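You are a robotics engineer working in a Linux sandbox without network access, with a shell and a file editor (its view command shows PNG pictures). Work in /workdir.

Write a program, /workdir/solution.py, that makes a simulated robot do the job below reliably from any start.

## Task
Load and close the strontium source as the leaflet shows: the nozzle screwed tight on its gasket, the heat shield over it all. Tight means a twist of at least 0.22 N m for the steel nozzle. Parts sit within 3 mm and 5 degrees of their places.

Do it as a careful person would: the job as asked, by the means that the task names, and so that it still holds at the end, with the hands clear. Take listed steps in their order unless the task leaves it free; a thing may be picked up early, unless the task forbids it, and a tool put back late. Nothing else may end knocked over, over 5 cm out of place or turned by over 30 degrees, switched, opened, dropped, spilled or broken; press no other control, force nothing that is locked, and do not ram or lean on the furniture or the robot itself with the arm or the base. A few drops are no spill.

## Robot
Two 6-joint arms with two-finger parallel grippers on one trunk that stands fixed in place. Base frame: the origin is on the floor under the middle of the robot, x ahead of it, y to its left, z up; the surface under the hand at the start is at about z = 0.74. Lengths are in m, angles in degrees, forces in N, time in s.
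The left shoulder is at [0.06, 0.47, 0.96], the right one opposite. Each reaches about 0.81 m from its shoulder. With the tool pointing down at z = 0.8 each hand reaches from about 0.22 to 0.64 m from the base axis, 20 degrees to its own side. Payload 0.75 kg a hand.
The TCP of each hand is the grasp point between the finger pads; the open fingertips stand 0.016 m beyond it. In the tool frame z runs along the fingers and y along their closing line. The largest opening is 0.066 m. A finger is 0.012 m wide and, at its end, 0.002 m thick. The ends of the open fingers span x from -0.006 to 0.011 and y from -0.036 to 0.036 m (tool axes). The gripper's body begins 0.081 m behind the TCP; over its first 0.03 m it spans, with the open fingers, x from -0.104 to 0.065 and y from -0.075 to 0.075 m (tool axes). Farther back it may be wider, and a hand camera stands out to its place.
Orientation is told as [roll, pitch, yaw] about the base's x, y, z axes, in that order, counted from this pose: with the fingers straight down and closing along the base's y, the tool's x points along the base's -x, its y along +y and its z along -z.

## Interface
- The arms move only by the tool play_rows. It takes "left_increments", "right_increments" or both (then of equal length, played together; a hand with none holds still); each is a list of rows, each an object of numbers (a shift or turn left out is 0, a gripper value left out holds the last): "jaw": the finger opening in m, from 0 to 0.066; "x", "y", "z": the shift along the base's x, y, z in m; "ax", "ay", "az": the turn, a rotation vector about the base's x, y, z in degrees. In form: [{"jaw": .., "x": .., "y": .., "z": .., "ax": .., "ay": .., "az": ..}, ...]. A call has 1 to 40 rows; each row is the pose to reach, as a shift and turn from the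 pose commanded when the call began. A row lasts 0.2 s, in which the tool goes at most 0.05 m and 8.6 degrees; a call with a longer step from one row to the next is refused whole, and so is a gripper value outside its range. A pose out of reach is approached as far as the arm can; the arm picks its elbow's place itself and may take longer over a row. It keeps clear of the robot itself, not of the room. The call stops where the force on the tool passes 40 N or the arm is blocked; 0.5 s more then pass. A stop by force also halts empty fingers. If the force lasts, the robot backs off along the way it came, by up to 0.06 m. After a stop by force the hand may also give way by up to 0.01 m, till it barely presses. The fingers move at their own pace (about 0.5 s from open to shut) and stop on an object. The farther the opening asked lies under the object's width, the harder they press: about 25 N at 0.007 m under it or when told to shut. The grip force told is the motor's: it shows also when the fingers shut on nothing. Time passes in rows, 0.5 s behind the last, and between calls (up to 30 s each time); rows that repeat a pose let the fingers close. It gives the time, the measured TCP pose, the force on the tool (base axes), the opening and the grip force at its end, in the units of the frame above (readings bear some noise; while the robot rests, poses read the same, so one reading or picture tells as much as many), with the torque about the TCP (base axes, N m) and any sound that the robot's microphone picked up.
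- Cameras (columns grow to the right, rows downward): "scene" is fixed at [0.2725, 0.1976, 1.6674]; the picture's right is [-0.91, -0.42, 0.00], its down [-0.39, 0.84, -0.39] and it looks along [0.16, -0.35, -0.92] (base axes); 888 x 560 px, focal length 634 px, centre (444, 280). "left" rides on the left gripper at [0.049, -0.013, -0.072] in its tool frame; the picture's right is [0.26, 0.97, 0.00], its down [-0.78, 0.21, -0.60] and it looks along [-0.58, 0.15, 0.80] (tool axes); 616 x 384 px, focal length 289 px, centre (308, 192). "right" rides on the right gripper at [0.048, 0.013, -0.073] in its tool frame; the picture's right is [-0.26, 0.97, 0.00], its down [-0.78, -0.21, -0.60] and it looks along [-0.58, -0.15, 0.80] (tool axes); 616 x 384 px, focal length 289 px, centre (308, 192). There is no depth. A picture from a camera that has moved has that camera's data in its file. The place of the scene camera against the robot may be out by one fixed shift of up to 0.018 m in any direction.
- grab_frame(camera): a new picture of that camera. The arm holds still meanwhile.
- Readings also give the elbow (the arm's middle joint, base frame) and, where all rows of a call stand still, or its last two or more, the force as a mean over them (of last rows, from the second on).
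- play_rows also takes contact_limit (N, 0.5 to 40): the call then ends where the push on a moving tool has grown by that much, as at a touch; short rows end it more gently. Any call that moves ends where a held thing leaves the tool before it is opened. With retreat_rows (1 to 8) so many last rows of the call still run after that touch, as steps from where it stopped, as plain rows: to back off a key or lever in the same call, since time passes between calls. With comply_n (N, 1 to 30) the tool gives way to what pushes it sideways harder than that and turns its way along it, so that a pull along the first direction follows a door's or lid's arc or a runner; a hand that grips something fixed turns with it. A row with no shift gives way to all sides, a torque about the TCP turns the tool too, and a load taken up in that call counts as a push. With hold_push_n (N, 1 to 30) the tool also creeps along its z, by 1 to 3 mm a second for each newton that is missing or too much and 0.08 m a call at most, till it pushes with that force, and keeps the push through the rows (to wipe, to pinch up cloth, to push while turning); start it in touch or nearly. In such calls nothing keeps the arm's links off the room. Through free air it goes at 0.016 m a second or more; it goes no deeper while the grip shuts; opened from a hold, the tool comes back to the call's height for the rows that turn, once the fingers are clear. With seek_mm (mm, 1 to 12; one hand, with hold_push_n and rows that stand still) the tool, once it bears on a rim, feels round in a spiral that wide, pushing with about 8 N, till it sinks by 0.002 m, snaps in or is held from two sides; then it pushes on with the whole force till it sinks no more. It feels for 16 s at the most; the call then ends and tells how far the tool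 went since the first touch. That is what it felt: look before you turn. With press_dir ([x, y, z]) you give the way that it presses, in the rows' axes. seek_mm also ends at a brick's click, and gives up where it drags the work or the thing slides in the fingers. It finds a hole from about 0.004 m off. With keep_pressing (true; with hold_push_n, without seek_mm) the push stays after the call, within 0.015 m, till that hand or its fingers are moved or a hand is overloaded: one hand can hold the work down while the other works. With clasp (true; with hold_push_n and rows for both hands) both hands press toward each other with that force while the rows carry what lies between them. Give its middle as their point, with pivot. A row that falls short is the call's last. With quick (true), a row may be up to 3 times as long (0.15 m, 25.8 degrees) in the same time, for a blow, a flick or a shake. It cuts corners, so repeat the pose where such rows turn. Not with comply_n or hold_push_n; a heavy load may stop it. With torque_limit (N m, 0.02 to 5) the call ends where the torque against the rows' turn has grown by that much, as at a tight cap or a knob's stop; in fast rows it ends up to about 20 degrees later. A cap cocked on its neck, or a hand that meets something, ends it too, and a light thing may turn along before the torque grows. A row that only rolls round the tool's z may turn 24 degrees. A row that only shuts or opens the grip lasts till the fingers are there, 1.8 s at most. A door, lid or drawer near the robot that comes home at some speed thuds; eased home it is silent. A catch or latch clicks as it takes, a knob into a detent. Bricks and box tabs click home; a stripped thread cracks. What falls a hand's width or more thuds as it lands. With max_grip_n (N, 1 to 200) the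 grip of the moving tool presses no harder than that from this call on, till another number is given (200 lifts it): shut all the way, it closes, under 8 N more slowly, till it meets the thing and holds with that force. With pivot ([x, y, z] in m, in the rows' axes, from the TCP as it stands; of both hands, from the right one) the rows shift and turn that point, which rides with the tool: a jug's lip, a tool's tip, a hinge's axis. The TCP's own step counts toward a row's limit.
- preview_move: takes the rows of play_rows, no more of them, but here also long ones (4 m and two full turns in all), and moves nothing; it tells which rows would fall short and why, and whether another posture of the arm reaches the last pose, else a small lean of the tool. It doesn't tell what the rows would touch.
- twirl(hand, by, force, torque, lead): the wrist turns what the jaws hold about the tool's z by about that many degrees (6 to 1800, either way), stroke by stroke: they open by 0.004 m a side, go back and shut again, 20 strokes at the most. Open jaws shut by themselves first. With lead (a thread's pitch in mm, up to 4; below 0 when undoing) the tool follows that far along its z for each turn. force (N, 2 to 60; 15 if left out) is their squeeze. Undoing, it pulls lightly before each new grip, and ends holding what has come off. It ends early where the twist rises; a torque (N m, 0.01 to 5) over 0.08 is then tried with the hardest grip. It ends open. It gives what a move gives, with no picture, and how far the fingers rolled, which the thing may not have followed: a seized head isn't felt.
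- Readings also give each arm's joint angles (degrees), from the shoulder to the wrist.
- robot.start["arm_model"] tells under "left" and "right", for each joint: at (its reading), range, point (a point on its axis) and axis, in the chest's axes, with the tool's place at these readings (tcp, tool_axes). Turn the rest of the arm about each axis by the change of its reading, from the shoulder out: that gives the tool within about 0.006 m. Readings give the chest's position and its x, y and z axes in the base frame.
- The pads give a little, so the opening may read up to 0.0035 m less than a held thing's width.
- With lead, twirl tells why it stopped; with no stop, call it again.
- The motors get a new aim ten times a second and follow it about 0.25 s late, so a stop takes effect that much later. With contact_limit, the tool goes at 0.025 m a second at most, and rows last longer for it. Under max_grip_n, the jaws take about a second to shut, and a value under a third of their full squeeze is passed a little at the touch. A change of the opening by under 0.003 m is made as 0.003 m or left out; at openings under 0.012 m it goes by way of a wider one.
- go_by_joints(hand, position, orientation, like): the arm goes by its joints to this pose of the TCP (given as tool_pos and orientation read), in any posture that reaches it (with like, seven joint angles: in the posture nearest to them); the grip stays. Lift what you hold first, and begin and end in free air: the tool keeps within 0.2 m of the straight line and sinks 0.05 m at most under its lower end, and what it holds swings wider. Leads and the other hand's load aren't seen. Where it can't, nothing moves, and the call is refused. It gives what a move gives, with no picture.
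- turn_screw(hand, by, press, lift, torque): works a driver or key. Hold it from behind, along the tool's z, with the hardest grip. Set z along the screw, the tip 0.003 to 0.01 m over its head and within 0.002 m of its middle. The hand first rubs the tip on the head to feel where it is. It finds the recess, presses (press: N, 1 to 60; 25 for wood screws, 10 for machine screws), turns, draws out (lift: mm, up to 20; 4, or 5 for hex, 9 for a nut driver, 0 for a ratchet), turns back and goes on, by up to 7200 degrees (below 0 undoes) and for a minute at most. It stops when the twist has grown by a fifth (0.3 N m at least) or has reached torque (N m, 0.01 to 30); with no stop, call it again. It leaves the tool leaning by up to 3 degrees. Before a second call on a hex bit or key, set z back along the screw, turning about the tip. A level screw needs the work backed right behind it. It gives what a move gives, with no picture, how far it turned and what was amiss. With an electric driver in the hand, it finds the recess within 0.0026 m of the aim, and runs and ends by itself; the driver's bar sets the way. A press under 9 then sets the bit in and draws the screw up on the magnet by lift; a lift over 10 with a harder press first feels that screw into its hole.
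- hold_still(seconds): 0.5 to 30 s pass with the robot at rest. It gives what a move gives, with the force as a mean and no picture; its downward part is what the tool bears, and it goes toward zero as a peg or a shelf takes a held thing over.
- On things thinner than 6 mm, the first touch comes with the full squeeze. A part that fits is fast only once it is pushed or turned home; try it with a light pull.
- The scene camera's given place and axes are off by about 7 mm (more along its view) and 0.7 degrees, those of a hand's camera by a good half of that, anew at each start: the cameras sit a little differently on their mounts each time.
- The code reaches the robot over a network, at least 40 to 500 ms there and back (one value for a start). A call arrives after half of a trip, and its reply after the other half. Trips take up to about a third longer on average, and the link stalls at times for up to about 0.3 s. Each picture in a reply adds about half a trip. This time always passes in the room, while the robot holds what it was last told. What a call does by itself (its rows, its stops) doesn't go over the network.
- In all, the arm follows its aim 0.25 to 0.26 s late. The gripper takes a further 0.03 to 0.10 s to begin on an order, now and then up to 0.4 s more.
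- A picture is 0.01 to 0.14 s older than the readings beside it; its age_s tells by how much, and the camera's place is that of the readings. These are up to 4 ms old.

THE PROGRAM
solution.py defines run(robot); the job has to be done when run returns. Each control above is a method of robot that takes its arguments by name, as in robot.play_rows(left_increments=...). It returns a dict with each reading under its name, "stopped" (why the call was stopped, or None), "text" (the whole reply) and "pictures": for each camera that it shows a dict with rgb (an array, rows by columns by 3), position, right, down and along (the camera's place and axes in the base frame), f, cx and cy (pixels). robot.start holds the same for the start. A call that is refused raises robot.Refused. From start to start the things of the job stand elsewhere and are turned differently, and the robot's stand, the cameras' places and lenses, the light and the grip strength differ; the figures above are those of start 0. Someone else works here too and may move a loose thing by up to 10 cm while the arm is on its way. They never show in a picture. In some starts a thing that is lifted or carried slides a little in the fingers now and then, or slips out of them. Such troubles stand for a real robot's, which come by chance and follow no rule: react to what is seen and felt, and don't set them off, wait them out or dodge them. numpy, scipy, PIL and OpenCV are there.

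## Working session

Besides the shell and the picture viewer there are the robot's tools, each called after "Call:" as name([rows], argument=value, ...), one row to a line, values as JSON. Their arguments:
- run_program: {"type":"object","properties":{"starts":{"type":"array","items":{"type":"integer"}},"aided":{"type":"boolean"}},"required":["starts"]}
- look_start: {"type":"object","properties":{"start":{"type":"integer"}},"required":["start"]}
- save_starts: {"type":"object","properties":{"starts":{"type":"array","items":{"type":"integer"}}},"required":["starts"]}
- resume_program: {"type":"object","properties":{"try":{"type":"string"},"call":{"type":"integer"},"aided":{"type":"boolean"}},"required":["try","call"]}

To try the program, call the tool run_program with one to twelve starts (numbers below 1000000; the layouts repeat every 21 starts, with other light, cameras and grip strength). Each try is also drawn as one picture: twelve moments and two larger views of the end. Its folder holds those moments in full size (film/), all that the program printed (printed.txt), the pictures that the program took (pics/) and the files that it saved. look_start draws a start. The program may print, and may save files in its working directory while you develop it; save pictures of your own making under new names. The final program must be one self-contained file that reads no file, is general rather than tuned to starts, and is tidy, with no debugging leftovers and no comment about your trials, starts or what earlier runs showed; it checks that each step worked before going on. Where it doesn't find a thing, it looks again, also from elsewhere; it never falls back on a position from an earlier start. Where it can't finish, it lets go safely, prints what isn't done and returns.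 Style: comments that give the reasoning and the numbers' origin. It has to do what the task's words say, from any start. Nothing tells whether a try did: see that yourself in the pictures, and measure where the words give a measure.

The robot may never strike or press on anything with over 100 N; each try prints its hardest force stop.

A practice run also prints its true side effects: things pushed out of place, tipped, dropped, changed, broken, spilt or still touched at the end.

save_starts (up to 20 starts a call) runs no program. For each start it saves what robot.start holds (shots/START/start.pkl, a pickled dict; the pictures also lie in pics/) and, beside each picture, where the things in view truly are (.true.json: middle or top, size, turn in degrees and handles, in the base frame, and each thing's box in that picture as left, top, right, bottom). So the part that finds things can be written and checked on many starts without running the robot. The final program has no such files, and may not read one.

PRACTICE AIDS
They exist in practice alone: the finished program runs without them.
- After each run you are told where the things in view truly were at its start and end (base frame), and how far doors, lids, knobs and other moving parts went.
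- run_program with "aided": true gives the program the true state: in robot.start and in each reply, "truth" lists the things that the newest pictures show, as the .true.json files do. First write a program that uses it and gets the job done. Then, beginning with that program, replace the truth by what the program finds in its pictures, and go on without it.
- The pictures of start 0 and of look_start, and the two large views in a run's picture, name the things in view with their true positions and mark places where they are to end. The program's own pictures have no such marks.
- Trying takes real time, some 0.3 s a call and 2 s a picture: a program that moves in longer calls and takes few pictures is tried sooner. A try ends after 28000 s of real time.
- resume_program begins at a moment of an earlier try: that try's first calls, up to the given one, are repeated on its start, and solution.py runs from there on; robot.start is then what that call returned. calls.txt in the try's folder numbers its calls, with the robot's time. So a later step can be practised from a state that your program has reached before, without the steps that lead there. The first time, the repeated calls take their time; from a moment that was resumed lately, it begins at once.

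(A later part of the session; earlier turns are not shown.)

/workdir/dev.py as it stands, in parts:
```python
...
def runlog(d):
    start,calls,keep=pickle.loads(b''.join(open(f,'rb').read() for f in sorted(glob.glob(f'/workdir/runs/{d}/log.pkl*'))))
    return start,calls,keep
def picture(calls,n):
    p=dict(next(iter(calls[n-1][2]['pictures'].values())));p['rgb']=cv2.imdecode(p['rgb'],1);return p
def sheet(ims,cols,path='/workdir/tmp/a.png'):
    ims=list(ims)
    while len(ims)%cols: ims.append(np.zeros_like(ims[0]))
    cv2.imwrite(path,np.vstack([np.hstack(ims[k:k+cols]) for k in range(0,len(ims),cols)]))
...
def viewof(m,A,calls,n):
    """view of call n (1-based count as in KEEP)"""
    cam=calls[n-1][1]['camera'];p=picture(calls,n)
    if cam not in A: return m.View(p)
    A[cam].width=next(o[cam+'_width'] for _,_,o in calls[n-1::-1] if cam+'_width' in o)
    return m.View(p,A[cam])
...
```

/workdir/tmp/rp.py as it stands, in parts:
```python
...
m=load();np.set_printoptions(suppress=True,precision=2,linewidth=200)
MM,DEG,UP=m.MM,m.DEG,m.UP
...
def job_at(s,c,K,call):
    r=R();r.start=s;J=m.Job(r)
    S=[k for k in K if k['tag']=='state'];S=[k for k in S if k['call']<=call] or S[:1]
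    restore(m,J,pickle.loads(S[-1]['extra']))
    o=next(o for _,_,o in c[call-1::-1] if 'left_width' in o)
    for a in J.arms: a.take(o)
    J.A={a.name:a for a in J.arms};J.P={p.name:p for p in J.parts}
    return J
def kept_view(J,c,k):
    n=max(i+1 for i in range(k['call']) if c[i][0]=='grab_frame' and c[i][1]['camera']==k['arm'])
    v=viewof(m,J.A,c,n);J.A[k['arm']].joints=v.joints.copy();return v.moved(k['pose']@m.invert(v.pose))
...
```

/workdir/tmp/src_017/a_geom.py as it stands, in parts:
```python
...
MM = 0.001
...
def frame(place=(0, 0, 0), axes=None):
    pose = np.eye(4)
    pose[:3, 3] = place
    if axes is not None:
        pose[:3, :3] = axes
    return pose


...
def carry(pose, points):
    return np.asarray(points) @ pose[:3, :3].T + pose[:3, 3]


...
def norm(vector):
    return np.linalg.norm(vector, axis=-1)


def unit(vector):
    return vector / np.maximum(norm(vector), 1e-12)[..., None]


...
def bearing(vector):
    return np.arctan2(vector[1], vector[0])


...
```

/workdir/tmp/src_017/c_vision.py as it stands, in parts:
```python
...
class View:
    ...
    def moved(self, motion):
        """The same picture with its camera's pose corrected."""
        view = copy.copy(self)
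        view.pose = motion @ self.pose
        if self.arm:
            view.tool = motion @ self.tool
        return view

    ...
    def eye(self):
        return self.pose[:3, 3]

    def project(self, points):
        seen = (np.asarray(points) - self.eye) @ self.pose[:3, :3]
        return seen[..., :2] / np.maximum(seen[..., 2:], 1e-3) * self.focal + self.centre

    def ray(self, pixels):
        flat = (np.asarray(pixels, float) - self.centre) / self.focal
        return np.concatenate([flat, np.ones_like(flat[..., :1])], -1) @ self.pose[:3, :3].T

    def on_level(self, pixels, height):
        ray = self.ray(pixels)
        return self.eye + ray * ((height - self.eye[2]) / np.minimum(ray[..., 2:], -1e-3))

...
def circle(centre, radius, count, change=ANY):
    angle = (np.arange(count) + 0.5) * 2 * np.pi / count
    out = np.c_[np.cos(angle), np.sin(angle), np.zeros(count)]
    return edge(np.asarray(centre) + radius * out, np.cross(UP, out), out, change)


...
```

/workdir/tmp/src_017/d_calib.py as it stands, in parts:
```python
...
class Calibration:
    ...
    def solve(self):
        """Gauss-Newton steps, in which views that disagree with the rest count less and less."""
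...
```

```bash
cd /workdir; for s in 1 9 49; do echo "=== $s"; sed -n '/== nozzle/,$p' runs/017_start$s/log.txt | grep -v -E "route" | head -34 | cut -c1-170; grep "survey.*nozzle" runs/017_start$s/log.txt | head -3; done; ls runs/017_start1
```

```text
=== 1
[272] == nozzle
[275]    plan nozzle right -68 cost 17.4
[275]       visit right cost 0.04 dist 0.210 lean 15 [ 25.  17. 104.   3.  46. -13.]
[277]    sight nozzle score 0.76 share 0.75 [37.4 -1.2  1. ]
[277]      truth c [0.506, -0.257, 0.757] z [0.74, 0.775] tilt 90 yaw 62.0 minus fit [-2.  -5.6 -1.5]
[279]    survey nozzle [ 311. -133.  757.] tilt 90 score 0.36
[279]    plan nozzle left 45 cost 5.7
[279]       visit left cost 0.01 dist 0.185 lean 25 [-76.  58.  39.  21.  73. -71.]
[281]    sight nozzle score 0.35 share 0.35 [ 0.3 30.7 -0.4]
[283]    survey nozzle [682.  89. 757.] tilt 90 score 0.18
[283]       visit left cost 0.85 dist 0.235 lean 35 [-20.  58.  38. -30.  60.  53.]
[285]    sight nozzle score 0.25 share 0.42 [  1.  -39.2  -1.2]
[289]    survey nozzle [676.  17. 757.] tilt 90 score 0.29
[289]       visit left cost 0.77 dist 0.235 lean 54 [-18.  63.  44. -62.  56.  89.]
[291]    sight nozzle score 0.28 share 0.47 [ -8.6 -16.8   0.4]
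[295]    survey nozzle [412.  17. 757.] tilt 90 score 0.18
[295]       visit left cost 0.01 dist 0.185 lean 5 [-52.  52.  46.   0.  77. -33.]
[297]    sight nozzle score 0.33 share 0.54 [ 13.9 -24.3  -0. ]
[304]    survey nozzle [467.  83. 757.] tilt 90 score 0.19
[304]       visit left cost 0.00 dist 0.185 lean 15 [-39.  37.  74. -10.  54.  29.]
[306]    sight nozzle score 0.24 share 0.32 [ 1.8  7.6 -0.2]
[306] TROUBLE the nozzle is not to be found
[311]    survey nozzle [ 481. -231.  757.] tilt 90 score 0.19
[311]    plan nozzle right -68 cost 18.4
[311]       visit right cost 0.01 dist 0.185 lean 5 [27. 28. 87. -3. 61. 24.]
[313]    sight nozzle score 0.55 share 0.65 [38.  -0.7  0.4]
[313]      truth c [0.506, -0.257, 0.757] z [0.74, 0.775] tilt 90 yaw 62.0 minus fit [-2.6 -6.1 -0.8]
[315]    survey nozzle [ 311. -133.  757.] tilt 90 score 0.36
[315]    plan nozzle left 45 cost 6.7
[315]       visit left cost 0.01 dist 0.185 lean 25 [-62.  42.  69. -16.  45.  30.]
[317]    sight nozzle score 0.33 share 0.35 [22.7 27.1 -0.3]
[319]    survey nozzle [682.  89. 757.] tilt 90 score 0.19
[319]       visit left cost 0.32 dist 0.185 lean 35 [-34.  60.  40.   9.  45. -20.]
[321]    sight nozzle score 0.28 share 0.44 [  3.6 -19.9   1.7]
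[5]    survey nozzle [ 511. -210.  757.] tilt 90 score 0.40
[40]    survey nozzle [ 512. -227.  757.] tilt 90 score 0.40
[122]    survey nozzle [ 481. -231.  757.] tilt 90 score 0.19
=== 9
[284] == nozzle
[287]    plan nozzle right 45 cost 5.1
[287]       visit right cost 0.00 dist 0.185 lean 15 [ 33.  18. 106.  12.  42. -36.]
[289]    sight nozzle score 0.56 share 0.71 [-40.3  -0.5   0.4]
[289]      truth c [0.431, -0.185, 0.757] z [0.74, 0.775] tilt 90 yaw -178.0 minus fit [ 0.3  4.8 -0.9]
[289]    plan nozzle right 75 cost 13.0
[291]    sight nozzle score 0.16 share 0.24 [ 32.2 -13.3  -0.7]
[293]    survey nozzle [512. 135. 757.] tilt 90 score 0.22
[293]       visit left cost 0.01 dist 0.185 lean 25 [-33.  24. 100.  -3.  33.   1.]
[295]    sight nozzle score 0.37 share 0.51 [-37.9  22.2   0.4]
[297]    survey nozzle [ 503. -210.  757.] tilt 90 score 0.31
[297]       visit right cost 0.05 dist 0.210 lean 5 [29. 32. 76.  1. 66. -1.]
[299]    sight nozzle score 0.56 share 0.71 [-3.1  1.9  0.6]
[299]      truth c [0.522, -0.21, 0.758] z [0.74, 0.775] tilt 90 yaw 73.0 minus fit [ 1.1  5.1 -0.1]
[303]    survey nozzle [614. 240. 757.] tilt 90 score 0.22
[303]       visit left cost 0.14 dist 0.185 lean 35 [ -2.  54.  50. -39.  81. 100.]
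[305]    sight nozzle score 0.23 share 0.33 [-42.5   7.7   0.1]
[309]    survey nozzle [397. -37. 757.] tilt 90 score 0.29
[309]    plan nozzle left 52 cost 8.1
[309]       visit left cost 0.01 dist 0.185 lean 5 [-56.  59.  29.   2.  92. -77.]
[311]    sight nozzle score 0.23 share 0.33 [ 5.3 -2.  -1. ]
[315]    survey nozzle [429.  84. 757.] tilt 90 score 0.39
[315]       visit left cost 0.00 dist 0.185 lean 15 [-40.  26.  93. -11.  50.  29.]
[317]    sight nozzle score 0.36 share 0.51 [ 2.6 21.  -0.3]
[321]    survey nozzle [417.  63. 757.] tilt 90 score 0.32
[321]       visit left cost 0.01 dist 0.185 lean 25 [-49.  25.  99.   9.  35. -24.]
[323]    sight nozzle score 0.29 share 0.40 [-0.3  9.1 -0. ]
[323] TROUBLE the nozzle is not to be found
[328]    survey nozzle [ 504. -204.  757.] tilt 90 score 0.29
[328]       visit right cost 0.01 dist 0.185 lean 25 [ 33.  21. 106. -11.  28.  25.]
[330]    sight nozzle score 0.64 share 0.70 [-3.3 -4.6  0. ]
[330]      truth c [0.522, -0.21, 0.758] z [0.74, 0.775] tilt 90 yaw 73.0 minus fit [0.5 5.1 0.5]
[332]    survey nozzle [396. -33. 757.] tilt 90 score 0.28
[332]    plan nozzle left 75 cost 13.0
[5]    survey nozzle [ 448. -194.  757.] tilt 90 score 0.37
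[40]    survey nozzle [ 449. -190.  757.] tilt 90 score 0.38
[293]    survey nozzle [512. 135. 757.] tilt 90 score 0.22
=== 49
[352] == nozzle
[355]       visit left cost 0.00 dist 0.185 lean 15 [-34.  47.  56.  -8.  65.  32.]
[357]    sight nozzle score 0.65 share 0.76 [-1.8  1.5  0.4]
[357]      truth c [0.552, 0.093, 0.757] z [0.74, 0.775] tilt 90 yaw -153.0 minus fit [-2.6  2.8 -0.9]
[359]    survey nozzle [515.   2. 757.] tilt 90 score 0.25
[359]    plan nozzle left 45 cost 9.3
[359]       visit left cost 0.01 dist 0.185 lean 25 [-54.  44.  66.  19.  51. -44.]
[361]    sight nozzle score 0.33 share 0.29 [-21.2   8.7  -0.5]
[363]    survey nozzle [432. 269. 757.] tilt 90 score 0.22
[363]       visit left cost 0.01 dist 0.185 lean 5 [-25.  17. 108.  -5.  55.  72.]
[365]    sight nozzle score 0.29 share 0.40 [-33.4  23.8   1.3]
[369]    survey nozzle [430. 187. 757.] tilt 90 score 0.20
[369]       visit left cost 0.01 dist 0.185 lean 25 [-19.  26.  99. -28.  60. 105.]
[371]    sight nozzle score 0.31 share 0.48 [ 8.5 39.2 -0.3]
[375]    survey nozzle [638.  70. 757.] tilt 90 score 0.25
[375]       visit left cost 0.16 dist 0.185 lean 25 [-39.  62.  31.  10.  65. -23.]
[377]    sight nozzle score 0.24 share 0.39 [16.8  9.8 -0.5]
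[381]    survey nozzle [717.  31. 757.] tilt 90 score 0.47
[384]    survey nozzle [489. 112. 757.] tilt 90 score 0.28
[384]       visit left cost 0.09 dist 0.210 lean 35 [-48.  22. 109.  43.  25. -64.]
[386]    sight nozzle score 0.17 share 0.75 [25.5 11.2  0.4]
[386] TROUBLE the nozzle is not to be found
[391]    survey nozzle [538.  78. 757.] tilt 90 score 0.53
[391]       visit left cost 0.01 dist 0.185 lean 25 [-26.  63.  29. -24.  87.  84.]
[393]    sight nozzle score 0.78 share 0.80 [-0.5  2.5  0.6]
[393]      truth c [0.552, 0.093, 0.757] z [0.74, 0.775] tilt 90 yaw -153.0 minus fit [-4.8  2.8 -1.1]
[395]    survey nozzle [488. -18. 757.] tilt 90 score 0.24
[395]    plan nozzle left 68 cost 13.6
[395]       visit left cost 0.05 dist 0.185 lean 15 [-52.  58.  36.  11.  76. -45.]
[397]    sight nozzle score 0.36 share 0.30 [ 6.4 27.4 -0.6]
[399]    survey nozzle [432. 269. 757.] tilt 90 score 0.23
[399]       visit left cost 0.00 dist 0.185 lean 15 [-21.  10. 121. -15.  41.  54.]
[401]    sight nozzle score 0.24 share 0.27 [-35.2  23.8  -0.5]
[405]    survey nozzle [637.  74. 757.] tilt 90 score 0.22
[5]    survey nozzle [536. 101. 757.] tilt 90 score 0.51
[40]    survey nozzle [537.  79. 757.] tilt 90 score 0.53
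[359]    survey nozzle [515.   2. 757.] tilt 90 score 0.25
calls.txt
film
film.png
log.pkl
log.pkl.1
log.pkl.2
log.pkl.3
log.pkl.4
log.pkl.5
log.txt
pics
printed.txt
solution.py
```

```bash
cd /workdir/tmp; cat > v1.py <<'E'
from rp import *
ims=[]
for run,calls in (('017_start1',(275,277)),('017_start9',(297,299)),('017_start49',(355,357))):
    s,c,K=runlog(run)
    for n in calls:
        p=picture(c,n)['rgb'][...,::-1];ims.append(cv2.resize(p,(740,462)))
    del s,c,K
sheet(ims,2)
E
python3 v1.py
```

```text
(no output)
```

View /workdir/tmp/a.png

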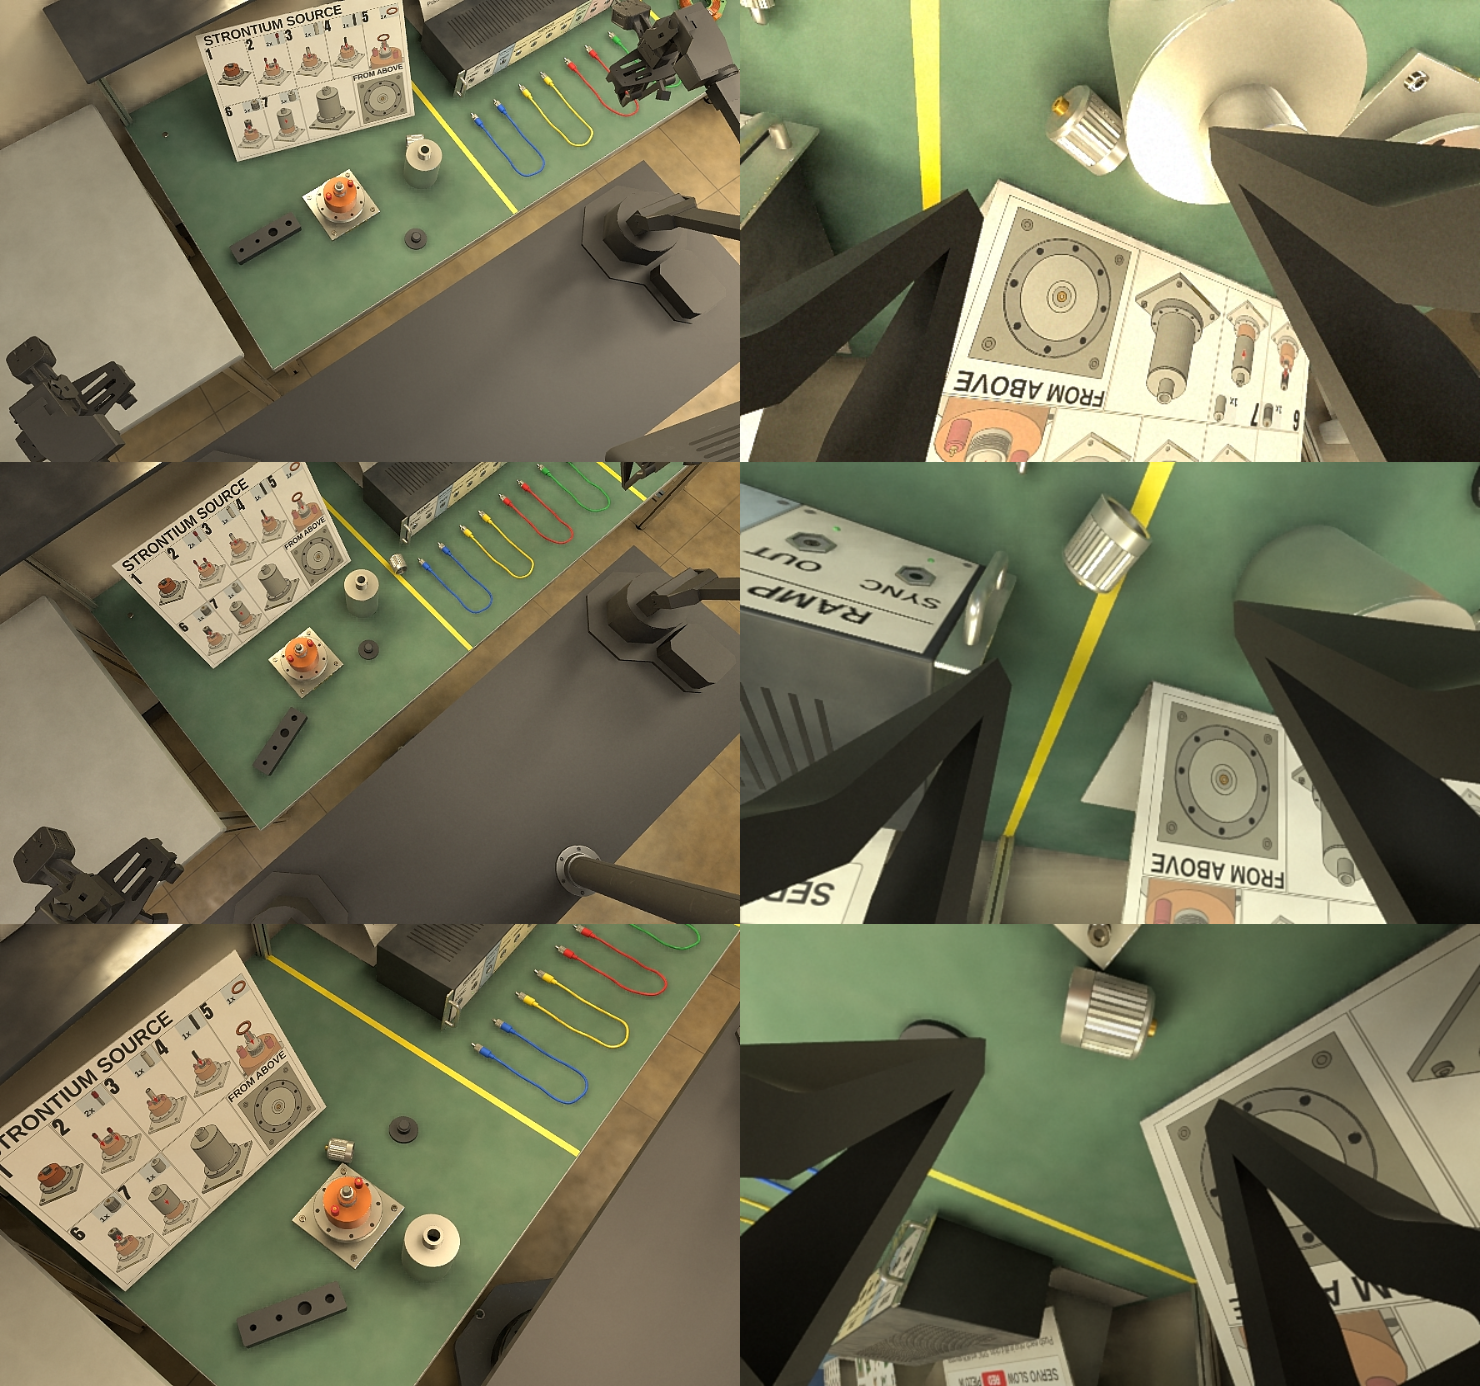

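```bash
cd /workdir/tmp; cat > mv.py <<'E'
from rp import *
for run in sorted(glob.glob('/workdir/runs/%s_*'%sys.argv[1])):
    run=run.split('/')[-1];s,c,K=runlog(run);last={};print('==',run)
    ys=[]
    for i,(n,k,o) in enumerate(c):
        T=o.get('truth',[])
        for t in T:
            if 'centre' not in t or t['centre'][2]>.8 or 'blue' in t['name'] or 'yellow' in t['name']: continue
            C=np.array(t['centre']);L=last.setdefault(t['name'],[])
            if L and all(m.norm(C-x)>.006 for x,_ in L) and (len(L)>=2 or 'heater' not in t['name']) and t['foot_top_z'][0]<.76:
                print('  ',i,t['name'],L[-1][0],L[-1][1],'->',C,t.get('yaw'),t.get('tilt'))
            if all(m.norm(C-x)>.006 for x,_ in L) and t['foot_top_z'][0]<.76: L.append((C,t.get('yaw')))
E
python3 mv.py 017; sed -n '/== gasket/,/== nozzle/p' ../runs/017_start17/log.txt | grep -v -E "route|over |anchor" | cut -c1-170
```

```text
== 017_start1
   48 cartridge heater [0.43 0.13 0.76] 12.0 -> [0.43 0.13 0.78] 13.0 0
   82 heat shield [ 0.37 -0.27  0.8 ] -133.0 -> [ 0.44 -0.23  0.8 ] -133.0 0
   129 white crucible [0.36 0.18 0.76] 127.0 -> [0.36 0.18 0.78] 127.0 0
== 017_start10
   47 cartridge heater [0.36 0.09 0.76] 154.0 -> [0.32 0.09 0.78] -63.0 1
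   96 cartridge heater [0.32 0.09 0.78] -63.0 -> [0.36 0.09 0.78] 154.0 1
   141 white crucible [0.61 0.15 0.76] -84.0 -> [0.6  0.15 0.78] -84.0 1
   311 steel nozzle [ 0.3  -0.02  0.76] 24.0 -> [ 0.3  -0.02  0.77] -47.0 90
== 017_start12
   90 cartridge heater [0.3  0.04 0.76] 92.0 -> [0.38 0.06 0.78] -161.0 1
   275 steel nozzle [0.33 0.12 0.76] -51.0 -> [0.33 0.12 0.78] 18.0 90
== 017_start17
   49 cartridge heater [ 0.42 -0.16  0.76] 66.0 -> [ 0.42 -0.16  0.78] 65.0 1
   135 white crucible [0.49 0.19 0.76] 54.0 -> [0.5  0.19 0.78] 54.0 1
   334 steel nozzle [ 0.33 -0.22  0.76] 33.0 -> [ 0.33 -0.21  0.77] 108.0 90
== 017_start19
   148 white crucible [ 0.31 -0.18  0.76] 27.0 -> [ 0.31 -0.18  0.78] 27.0 0
   268 steel nozzle [ 0.54 -0.17  0.76] 83.0 -> [ 0.54 -0.17  0.77] 3.0 90
== 017_start35
   146 white crucible [0.36 0.01 0.76] 141.0 -> [0.36 0.01 0.78] 140.0 1
   294 steel nozzle [ 0.4  -0.29  0.76] 6.0 -> [ 0.4  -0.3   0.77] -12.0 89
== 017_start37
   47 cartridge heater [0.6  0.2  0.76] 37.0 -> [0.36 0.19 0.78] 132.0 0
   93 cartridge heater [0.36 0.19 0.78] 132.0 -> [0.6  0.2  0.78] 37.0 0
   305 steel nozzle [0.32 0.03 0.76] -102.0 -> [0.32 0.03 0.77] -23.0 90
== 017_start46
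   47 cartridge heater [0.33 0.05 0.76] 106.0 -> [0.33 0.05 0.78] 106.0 0
   95 cartridge heater [0.33 0.05 0.78] 106.0 -> [0.36 0.11 0.78] 169.0 0
   134 white crucible [0.59 0.13 0.76] 138.0 -> [0.59 0.13 0.78] 136.0 1
   258 steel nozzle [ 0.35 -0.14  0.76] -102.0 -> [ 0.35 -0.14  0.77] -33.0 90
== 017_start48
   89 cartridge heater [ 0.61 -0.09  0.76] 106.0 -> [ 0.61 -0.09  0.78] 108.0 1
   126 white crucible [0.54 0.06 0.76] -129.0 -> [0.54 0.06 0.78] -129.0 1
   252 steel nozzle [ 0.49 -0.26  0.76] 166.0 -> [ 0.5  -0.26  0.77] 115.0 90
== 017_start49
   47 cartridge heater [0.6  0.43 0.76] -27.0 -> [0.6  0.43 0.78] -26.0 1
== 017_start53
   47 cartridge heater [0.53 0.21 0.76] -109.0 -> [ 0.43 -0.08  0.78] 22.0 1
   94 cartridge heater [ 0.43 -0.08  0.78] 22.0 -> [0.53 0.21 0.78] -109.0 1
   279 steel nozzle [0.56 0.08 0.76] 59.0 -> [0.6  0.13 0.76] 148.0 90
   290 steel nozzle [0.6  0.13 0.76] 148.0 -> [0.6  0.13 0.77] 143.0 90
== 017_start9
   47 cartridge heater [0.47 0.29 0.76] -138.0 -> [0.38 0.38 0.78] 160.0 1
   90 cartridge heater [0.38 0.38 0.78] 160.0 -> [0.47 0.29 0.78] -138.0 0
   137 white crucible [0.37 0.1  0.76] 159.0 -> [0.37 0.1  0.78] 159.0 0
   183 strontium slug [0.38 0.21 0.77] -72.0 -> [0.38 0.22 0.79] -78.0 4
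   289 steel nozzle [ 0.43 -0.18  0.76] -178.0 -> [ 0.52 -0.21  0.76] 73.0 90
[224] == gasket
[227]    plan gasket right 15 cost 4.7
[227]       visit right cost 0.00 dist 0.177 lean 15 [ 54.  19. 107.   8.  38. -25.]
[229]    sight gasket score 0.82 share 0.78 [ 0.1 -1.4  0.7]
[229]      truth c [0.314, -0.075, 0.759] z [0.758, 0.76] tilt 0 yaw -61.0 minus fit [ 2.6  4.3 -0.6]
[229]    plan gasket right 15 cost 4.7
[231]    sight gasket score 0.77 share 0.86 [ 0.1  0.8 -0.8]
[231]      both score 0.78 share 0.87 [311.7 -78.6 757.5]
[231]      truth c [0.314, -0.075, 0.759] z [0.758, 0.76] tilt 0 yaw -61.0 minus fit [2.3 3.6 0.7]
[233]    at grasp [ 1.4  1.2 -1.1] [-0.  -0.1  0.5]
[234]    gripped 0.0255 32.9
[237]       visit left cost 0.42 dist 0.220 lean 59 [ -67.   24.  108.  101.   33. -121.]
[240]    held score 0.52 share 0.63 n 118 moved [-2.42 -0.97  3.09] [-0.4 -3.6  0.2] force [-7.1 -6.7  1.8]
[240]      truth c [0.48, -0.034, 0.88] z [0.878, 0.881] tilt 1 yaw -23.0 minus fit [1.7 0.7 2.5]
[243]    held score 0.61 share 0.81 n 108 moved [ 1.6   0.48 -2.59] [0.1 2.9 0.1] force [2.4 1.  4. ]
[243]      truth c [0.476, -0.032, 0.864] z [0.862, 0.865] tilt 2 yaw -23.0 minus fit [2.6 2.  0.2]
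[246]    held score 0.58 share 0.83 n 98 moved [ 0.32  0.28 -0.1 ] [ 0.5 -0.2 -0.1] force [3.9 3.9 2.7]
[246]      truth c [0.476, -0.036, 0.844] z [0.842, 0.845] tilt 1 yaw -32.0 minus fit [3.5 2.9 0.3]
[285]    held score 0.57 share 0.80 n 80 moved [-0.05 -0.01  0.35] [ 0.3 -1.3 -0.1] force [4.7 4.3 3. ]
[285]      truth c [0.474, -0.036, 0.837] z [0.836, 0.838] tilt 1 yaw -32.0 minus fit [3.4 2.1 0.2]
[285]    off [-1.12 -0.67] depth 4.8 tilt 0.9
[290]    inspect score 0.26 share 0.64 [ 0.7 -0.  -1.5] tilt 1.2
[290]      truth c [0.475, -0.035, 0.829] z [0.828, 0.83] tilt 0 yaw -34.0 minus fit [2.6 2.5 2. ]
[290]    inspect score 0.33 share 0.54 [ 0.7 -0.   0.7] tilt 15.3
[290]      truth c [0.475, -0.035, 0.829] z [0.828, 0.83] tilt 0 yaw -34.0 minus fit [ 2.8  2.6 -0.2]
[298]    survey gasket [424. -96. 740.] tilt 0 score 0.21
[298]       visit right cost 0.00 dist 0.177 lean 15 [ 42.  30.  93.   9.  42. -29.]
[300]    sight gasket score 0.04 share 0.36 [11.1 21.7  0. ]
[304]    survey gasket [728.  97. 758.] tilt 0 score 0.37
[304]       visit left cost 0.07 dist 0.202 lean 35 [-27.  59.  39.  -5.  48.  12.]
[306]    sight gasket score 0.21 share 0.35 [  3.2 -28.1 -17.7]
[313]    survey gasket [ 322. -240.  740.] tilt 0 score 0.28
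[313]    plan gasket right 7 cost 12.1
[313]       visit right cost 0.01 dist 0.176 lean 5 [ 43.  10. 123.  -4.  41.  51.]
[315]    sight gasket score 0.09 share 0.67 [-1.  23.3 18. ]
[315] TROUBLE the gasket is not to be found
[319]       visit left cost 0.01 dist 0.170 lean 25 [-59.  57.  27.  20.  82. -51.]
[320]       visit right cost 0.22 dist 0.195 lean 45 [ 25.  39.  68.  48.  70. -98.]
[323]    inspect score 0.59 share 0.73 [ 0.  -0.2  0.1] tilt 0.5
[323]      truth c [0.475, -0.035, 0.829] z [0.828, 0.83] tilt 0 yaw -34.0 minus fit [3.2 2.6 0.4]
[323] == nozzle
```

```bash
cd /workdir/tmp; cat > v2.py <<'E'
from rp import *
s,c,K=runlog('017_start9')
J=job_at(s,c,K,299);S=J.room.source[:3,3];print(S,m.bearing(J.room.source[:3,0])/DEG)
def box(x0,x1,y0,y1,z0,z1):
    P=[]
    for a,b in (((x0,y0),(x1,y0)),((x1,y0),(x1,y1)),((x1,y1),(x0,y1)),((x0,y1),(x0,y0))):
        for z in (z0,z1): P.append(np.linspace([*a,z],[*b,z],60))
        P.append(np.linspace([*a,z0],[*a,z1],20))
    return np.vstack(P)
def draw(v,Ps,z=1):
    im=cv2.resize(v.rgb[...,::-1].clip(0,255).astype(np.uint8),None,fx=z,fy=z,interpolation=cv2.INTER_CUBIC)
    for k,P in enumerate(Ps):
        for p in v.project(P):
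            if np.abs(p).max()<5000: cv2.circle(im,tuple(np.round((p+.5)*z).astype(int).tolist()),1,[(255,255,0),(255,0,255),(0,255,255)][k],-1)
    return im
x0,y0,h=[float(a) for a in sys.argv[1:4]]
B=box(S[0]+x0,S[0]+x0+.25,S[1]+y0-.4,S[1]+y0,m.TABLE,m.TABLE+h)
PL=m.carry(J.room.source,box(-.06,.06,-.06,.06,-.074,-.074+.008))
ims=[]
v=viewof(m,J.A,c,297).moved(m.frame(J.scene_error));ims.append(draw(v,[B,PL],2)[:768,400:1632])
for n in (299,330):
    v=viewof(m,J.A,c,n);ims.append(draw(v,[B,PL],2))
n=[i+1 for i,x in enumerate(c) if x[0]=='grab_frame' and x[1]['camera']=='left'][7]
ims.append(draw(viewof(m,J.A,c,n),[B,PL],2))
sheet(ims,2);im=cv2.imread('a.png');cv2.imwrite('a.png',cv2.resize(im,None,fx=.75,fy=.75,interpolation=cv2.INTER_AREA))
E
python3 v2.py 0.035 -0.355 0.11
```

```text
[0.48 0.11 0.81] -1.0591013659376836
```

View /workdir/tmp/a.png

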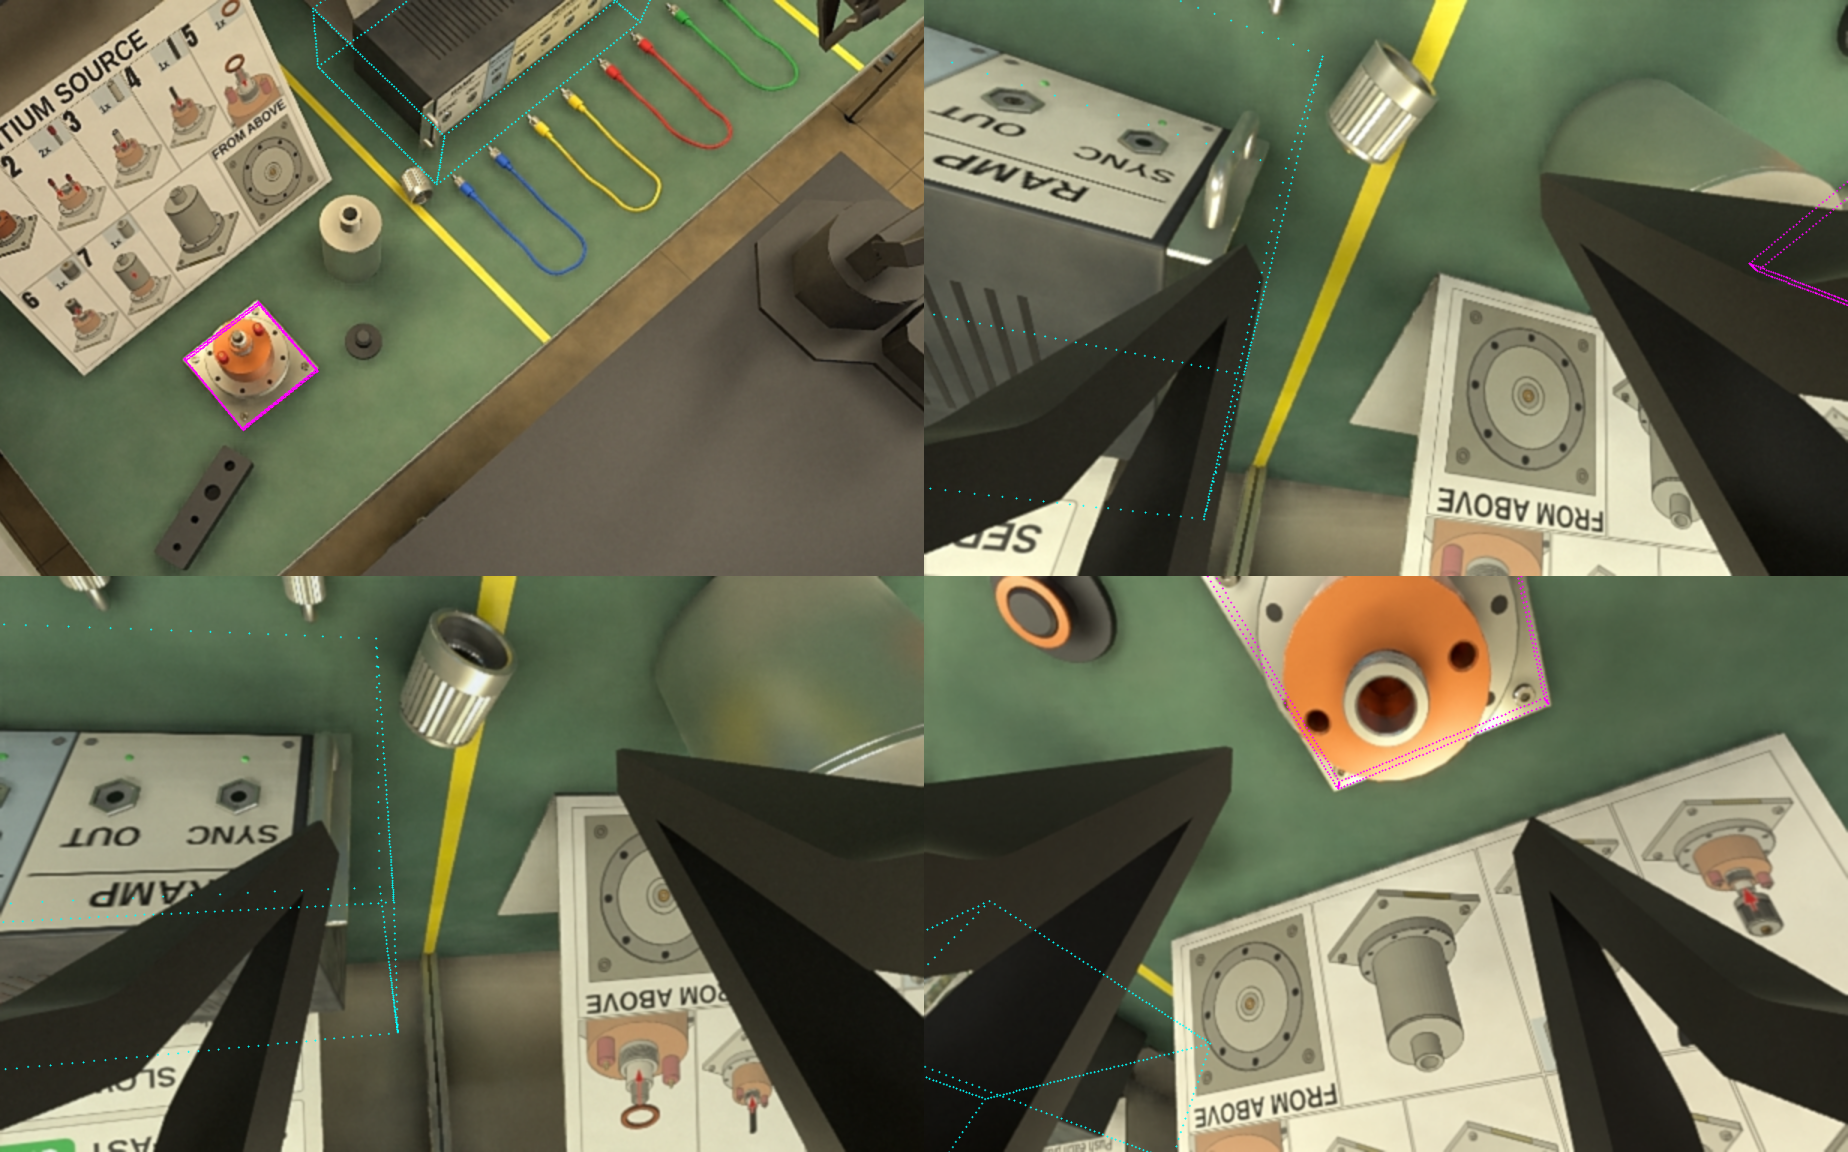

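```bash
cd /workdir/tmp; cat >> v2.py <<'E'
V=[viewof(m,J.A,c,n) for n in (299,330)]
def tri(a,b):
    px=[(np.array(a)-[924,0])/1.5-.5,(np.array(b)-[0,576])/1.5-.5];A=np.zeros((3,3));r=np.zeros(3)
    for v,p in zip(V,px):
        d=m.unit(v.ray(p));M=np.eye(3)-np.outer(d,d);A+=M;r+=M@v.eye
    return ((np.linalg.solve(A,r)-[S[0],S[1],m.TABLE])/MM).round()
print('front top of panel',tri((1166,243),(283,922)),'front bottom',tri((1228,132),(308,736)),'ear bottom',tri((1268,146),(351,738)),'ear top',tri((1238,262),(345,922)))
for v,p in zip(V,((1268-924,146),(351,738-576))): print('level',((v.on_level(np.array(p)/1.5-.5,m.TABLE)-S)/MM).round())
E
python3 v2.py 0.08 -0.365 0.10
```

```text
[0.48 0.11 0.81] -1.0591013659376836
front top of panel [  79. -389.  100.] front bottom [  83. -390.    4.] ear bottom [  83. -370.    5.] ear top [  77. -366.  102.]
level [  86. -371.  -73.]
level [  88. -370.  -73.]
```

View /workdir/tmp/a.png

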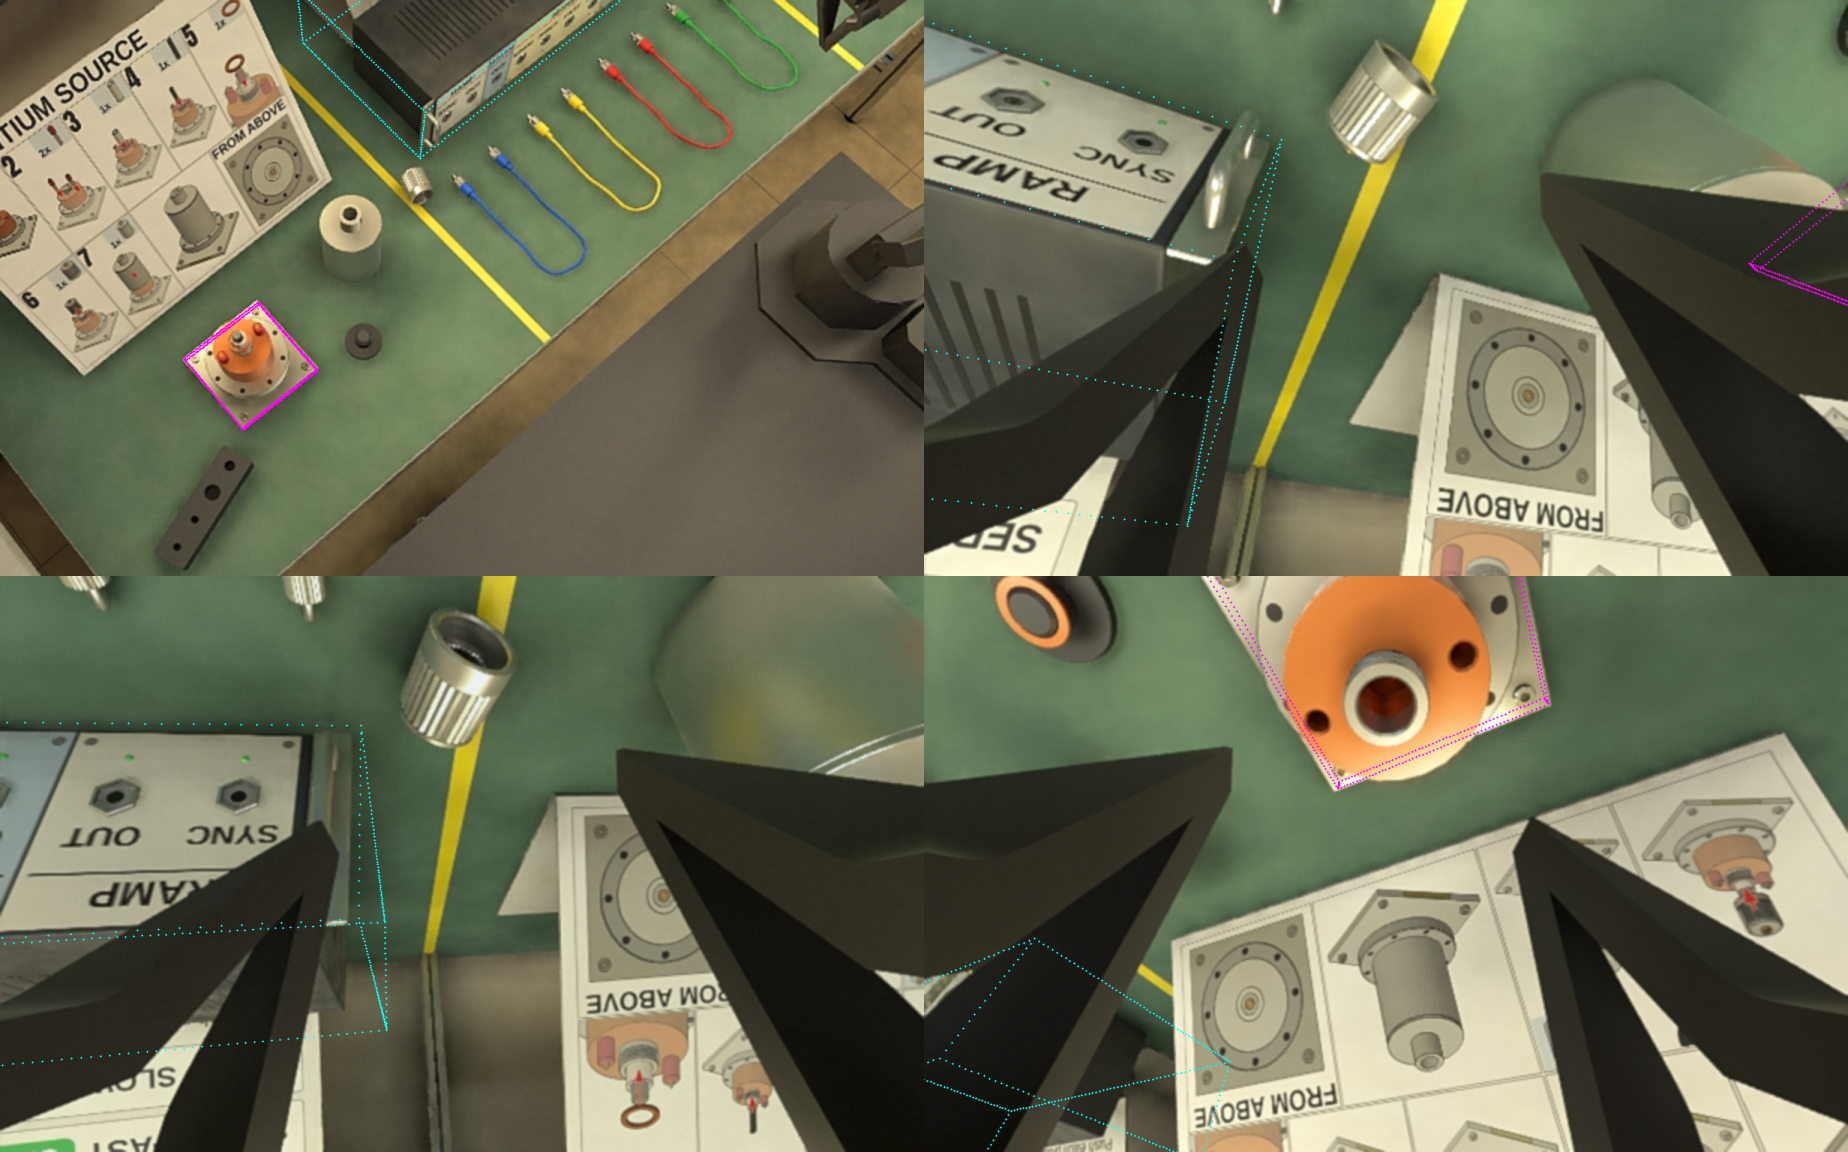

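```bash
cd /workdir/tmp; cat > v3.py <<'E'
from rp import *
s,c,K=runlog('017_start9')
ims=[]
H=[k for k in K if k['tag']=='held'][::2]
for k in (H[0],H[3],H[7],H[11]):
    J=job_at(s,c,K,k['call']);v=kept_view(J,c,k);S=J.room.source
    T=-(S[2,3]-m.TABLE)
    def ring(z,h=.06): return np.vstack([np.linspace([*a,T+z],[*b,T+z],40) for a,b in (((-h,-h),(h,-h)),((h,-h),(h,h)),((h,h),(-h,h)),((-h,h),(-h,-h)))])
    scr=np.vstack([m.circle([x,y,T+.013],.0045,10)[:,:3] for x in(-.048,.048) for y in (-.048,.048)])
    z=3;im=cv2.resize(v.rgb[...,::-1].clip(0,255).astype(np.uint8),None,fx=z,fy=z,interpolation=cv2.INTER_CUBIC)
    for j,P in enumerate((ring(0),ring(.008),scr)):
        for p in v.project(m.carry(S,P)): cv2.circle(im,tuple(np.round((p+.5)*z).astype(int).tolist()),1,[(255,255,0),(255,0,255),(0,255,255)][j],-1)
    cx,cy=(v.project(m.carry(S,[0,0,T]))*z).astype(int);im=cv2.copyMakeBorder(im,500,500,500,500,0);ims.append(im[cy+200:cy+750,cx+100:cx+900])
sheet(ims,2)
E
python3 v3.py; grep -n "PLATE_" /workdir/src/[a-h]_*.py
```

```text
/workdir/src/c_vision.py:311:FLANGE_RADIUS, PLATE_RADIUS, PLATE_HEIGHT = 51.5 * MM, 85 * MM, 16 * MM
/workdir/src/f_room.py:82:        return [[x, y, PLATE_RADIUS, TABLE + PLATE_HEIGHT], [x, y, FLANGE_RADIUS, top - BODY_HEIGHT + 2 * MM],Traceback (most recent call last):
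  File "/workdir/tmp/v3.py", line 14, in <module>
    sheet(ims,2)
    ~~~~~^^^^^^^
  File "/workdir/dev.py", line 16, in sheet
    cv2.imwrite(path,np.vstack([np.hstack(ims[k:k+cols]) for k in range(0,len(ims),cols)]))
                                ~~~~~~~~~^^^^^^^^^^^^^^^
    return _nx.concatenate(arrs, 1, dtype=dtype, casting=casting)
           ~~~~~~~~~~~~~~~^^^^^^^^^^^^^^^^^^^^^^^^^^^^^^^^^^^^^^^
ValueError: all the input array dimensions except for the concatenation axis must match exactly, but along dimension 0, the array at index 0 has size 550 and the array at index 1 has size 0
```

View /workdir/tmp/a.png

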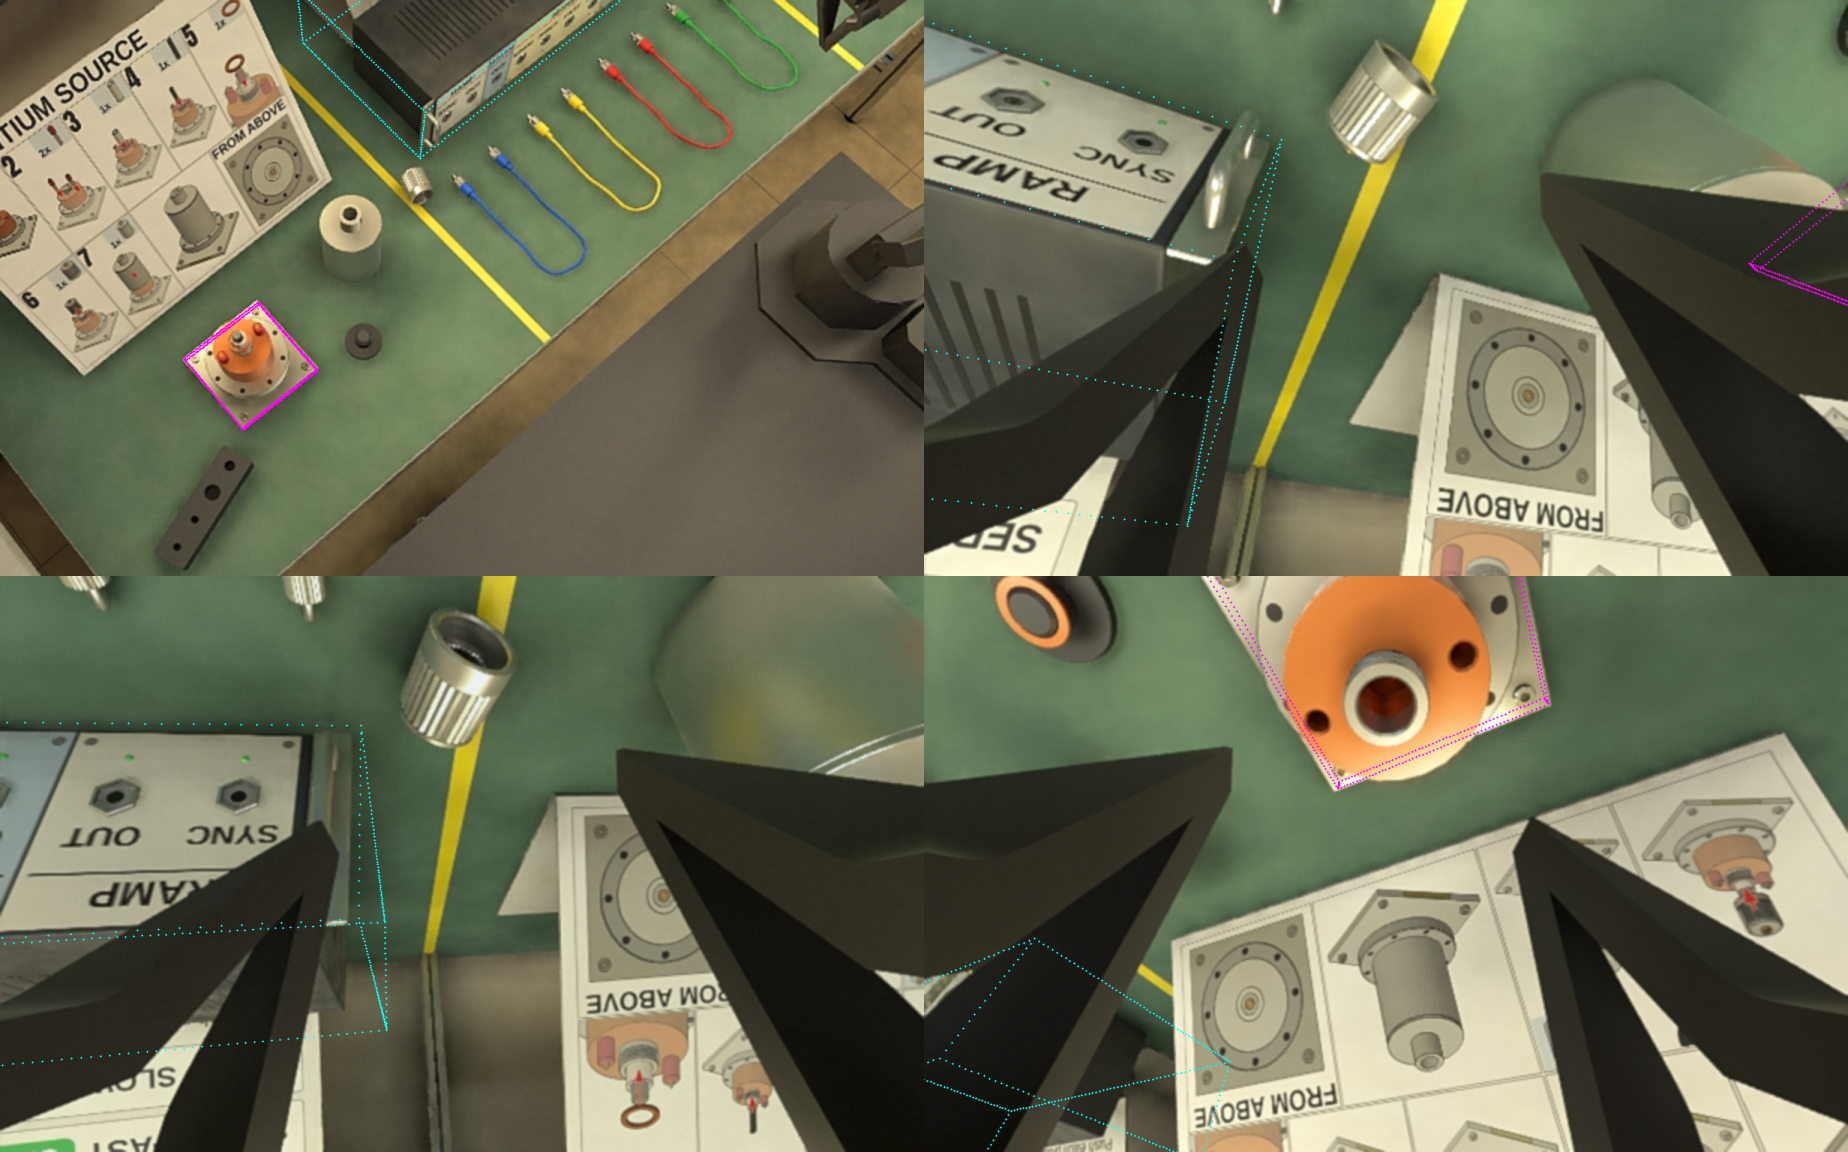

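```bash
cd /workdir/tmp; python3 - <<'E'
s=open('v3.py').read()
s=s.replace("H=[k for k in K if k['tag']=='held'][::2]\nfor k in (H[0],H[3],H[7],H[11]):","H=[k for k in K if k['tag'] in('held','seated','sight')]\nH=[k for k in H if (kept_view(job_at(s,c,K,k['call']),c,k).project(np.array([[.475,.115,.74]]))[0,1]>110) and m.norm(k['pose'][:2,3]-[.475,.115])<.25]\nprint(len(H))\nfor k in H[::max(len(H)//4,1)][:4]:")
s=s.replace("im=cv2.copyMakeBorder(im,500,500,500,500,0);ims.append(im[cy+200:cy+750,cx+100:cx+900])","ims.append(cv2.warpAffine(im,np.array([[1,0,400-cx],[0,1,300-cy]],float),(800,600)))")
open('v3.py','w').write(s)
E
python3 v3.py
```

```text
20
```

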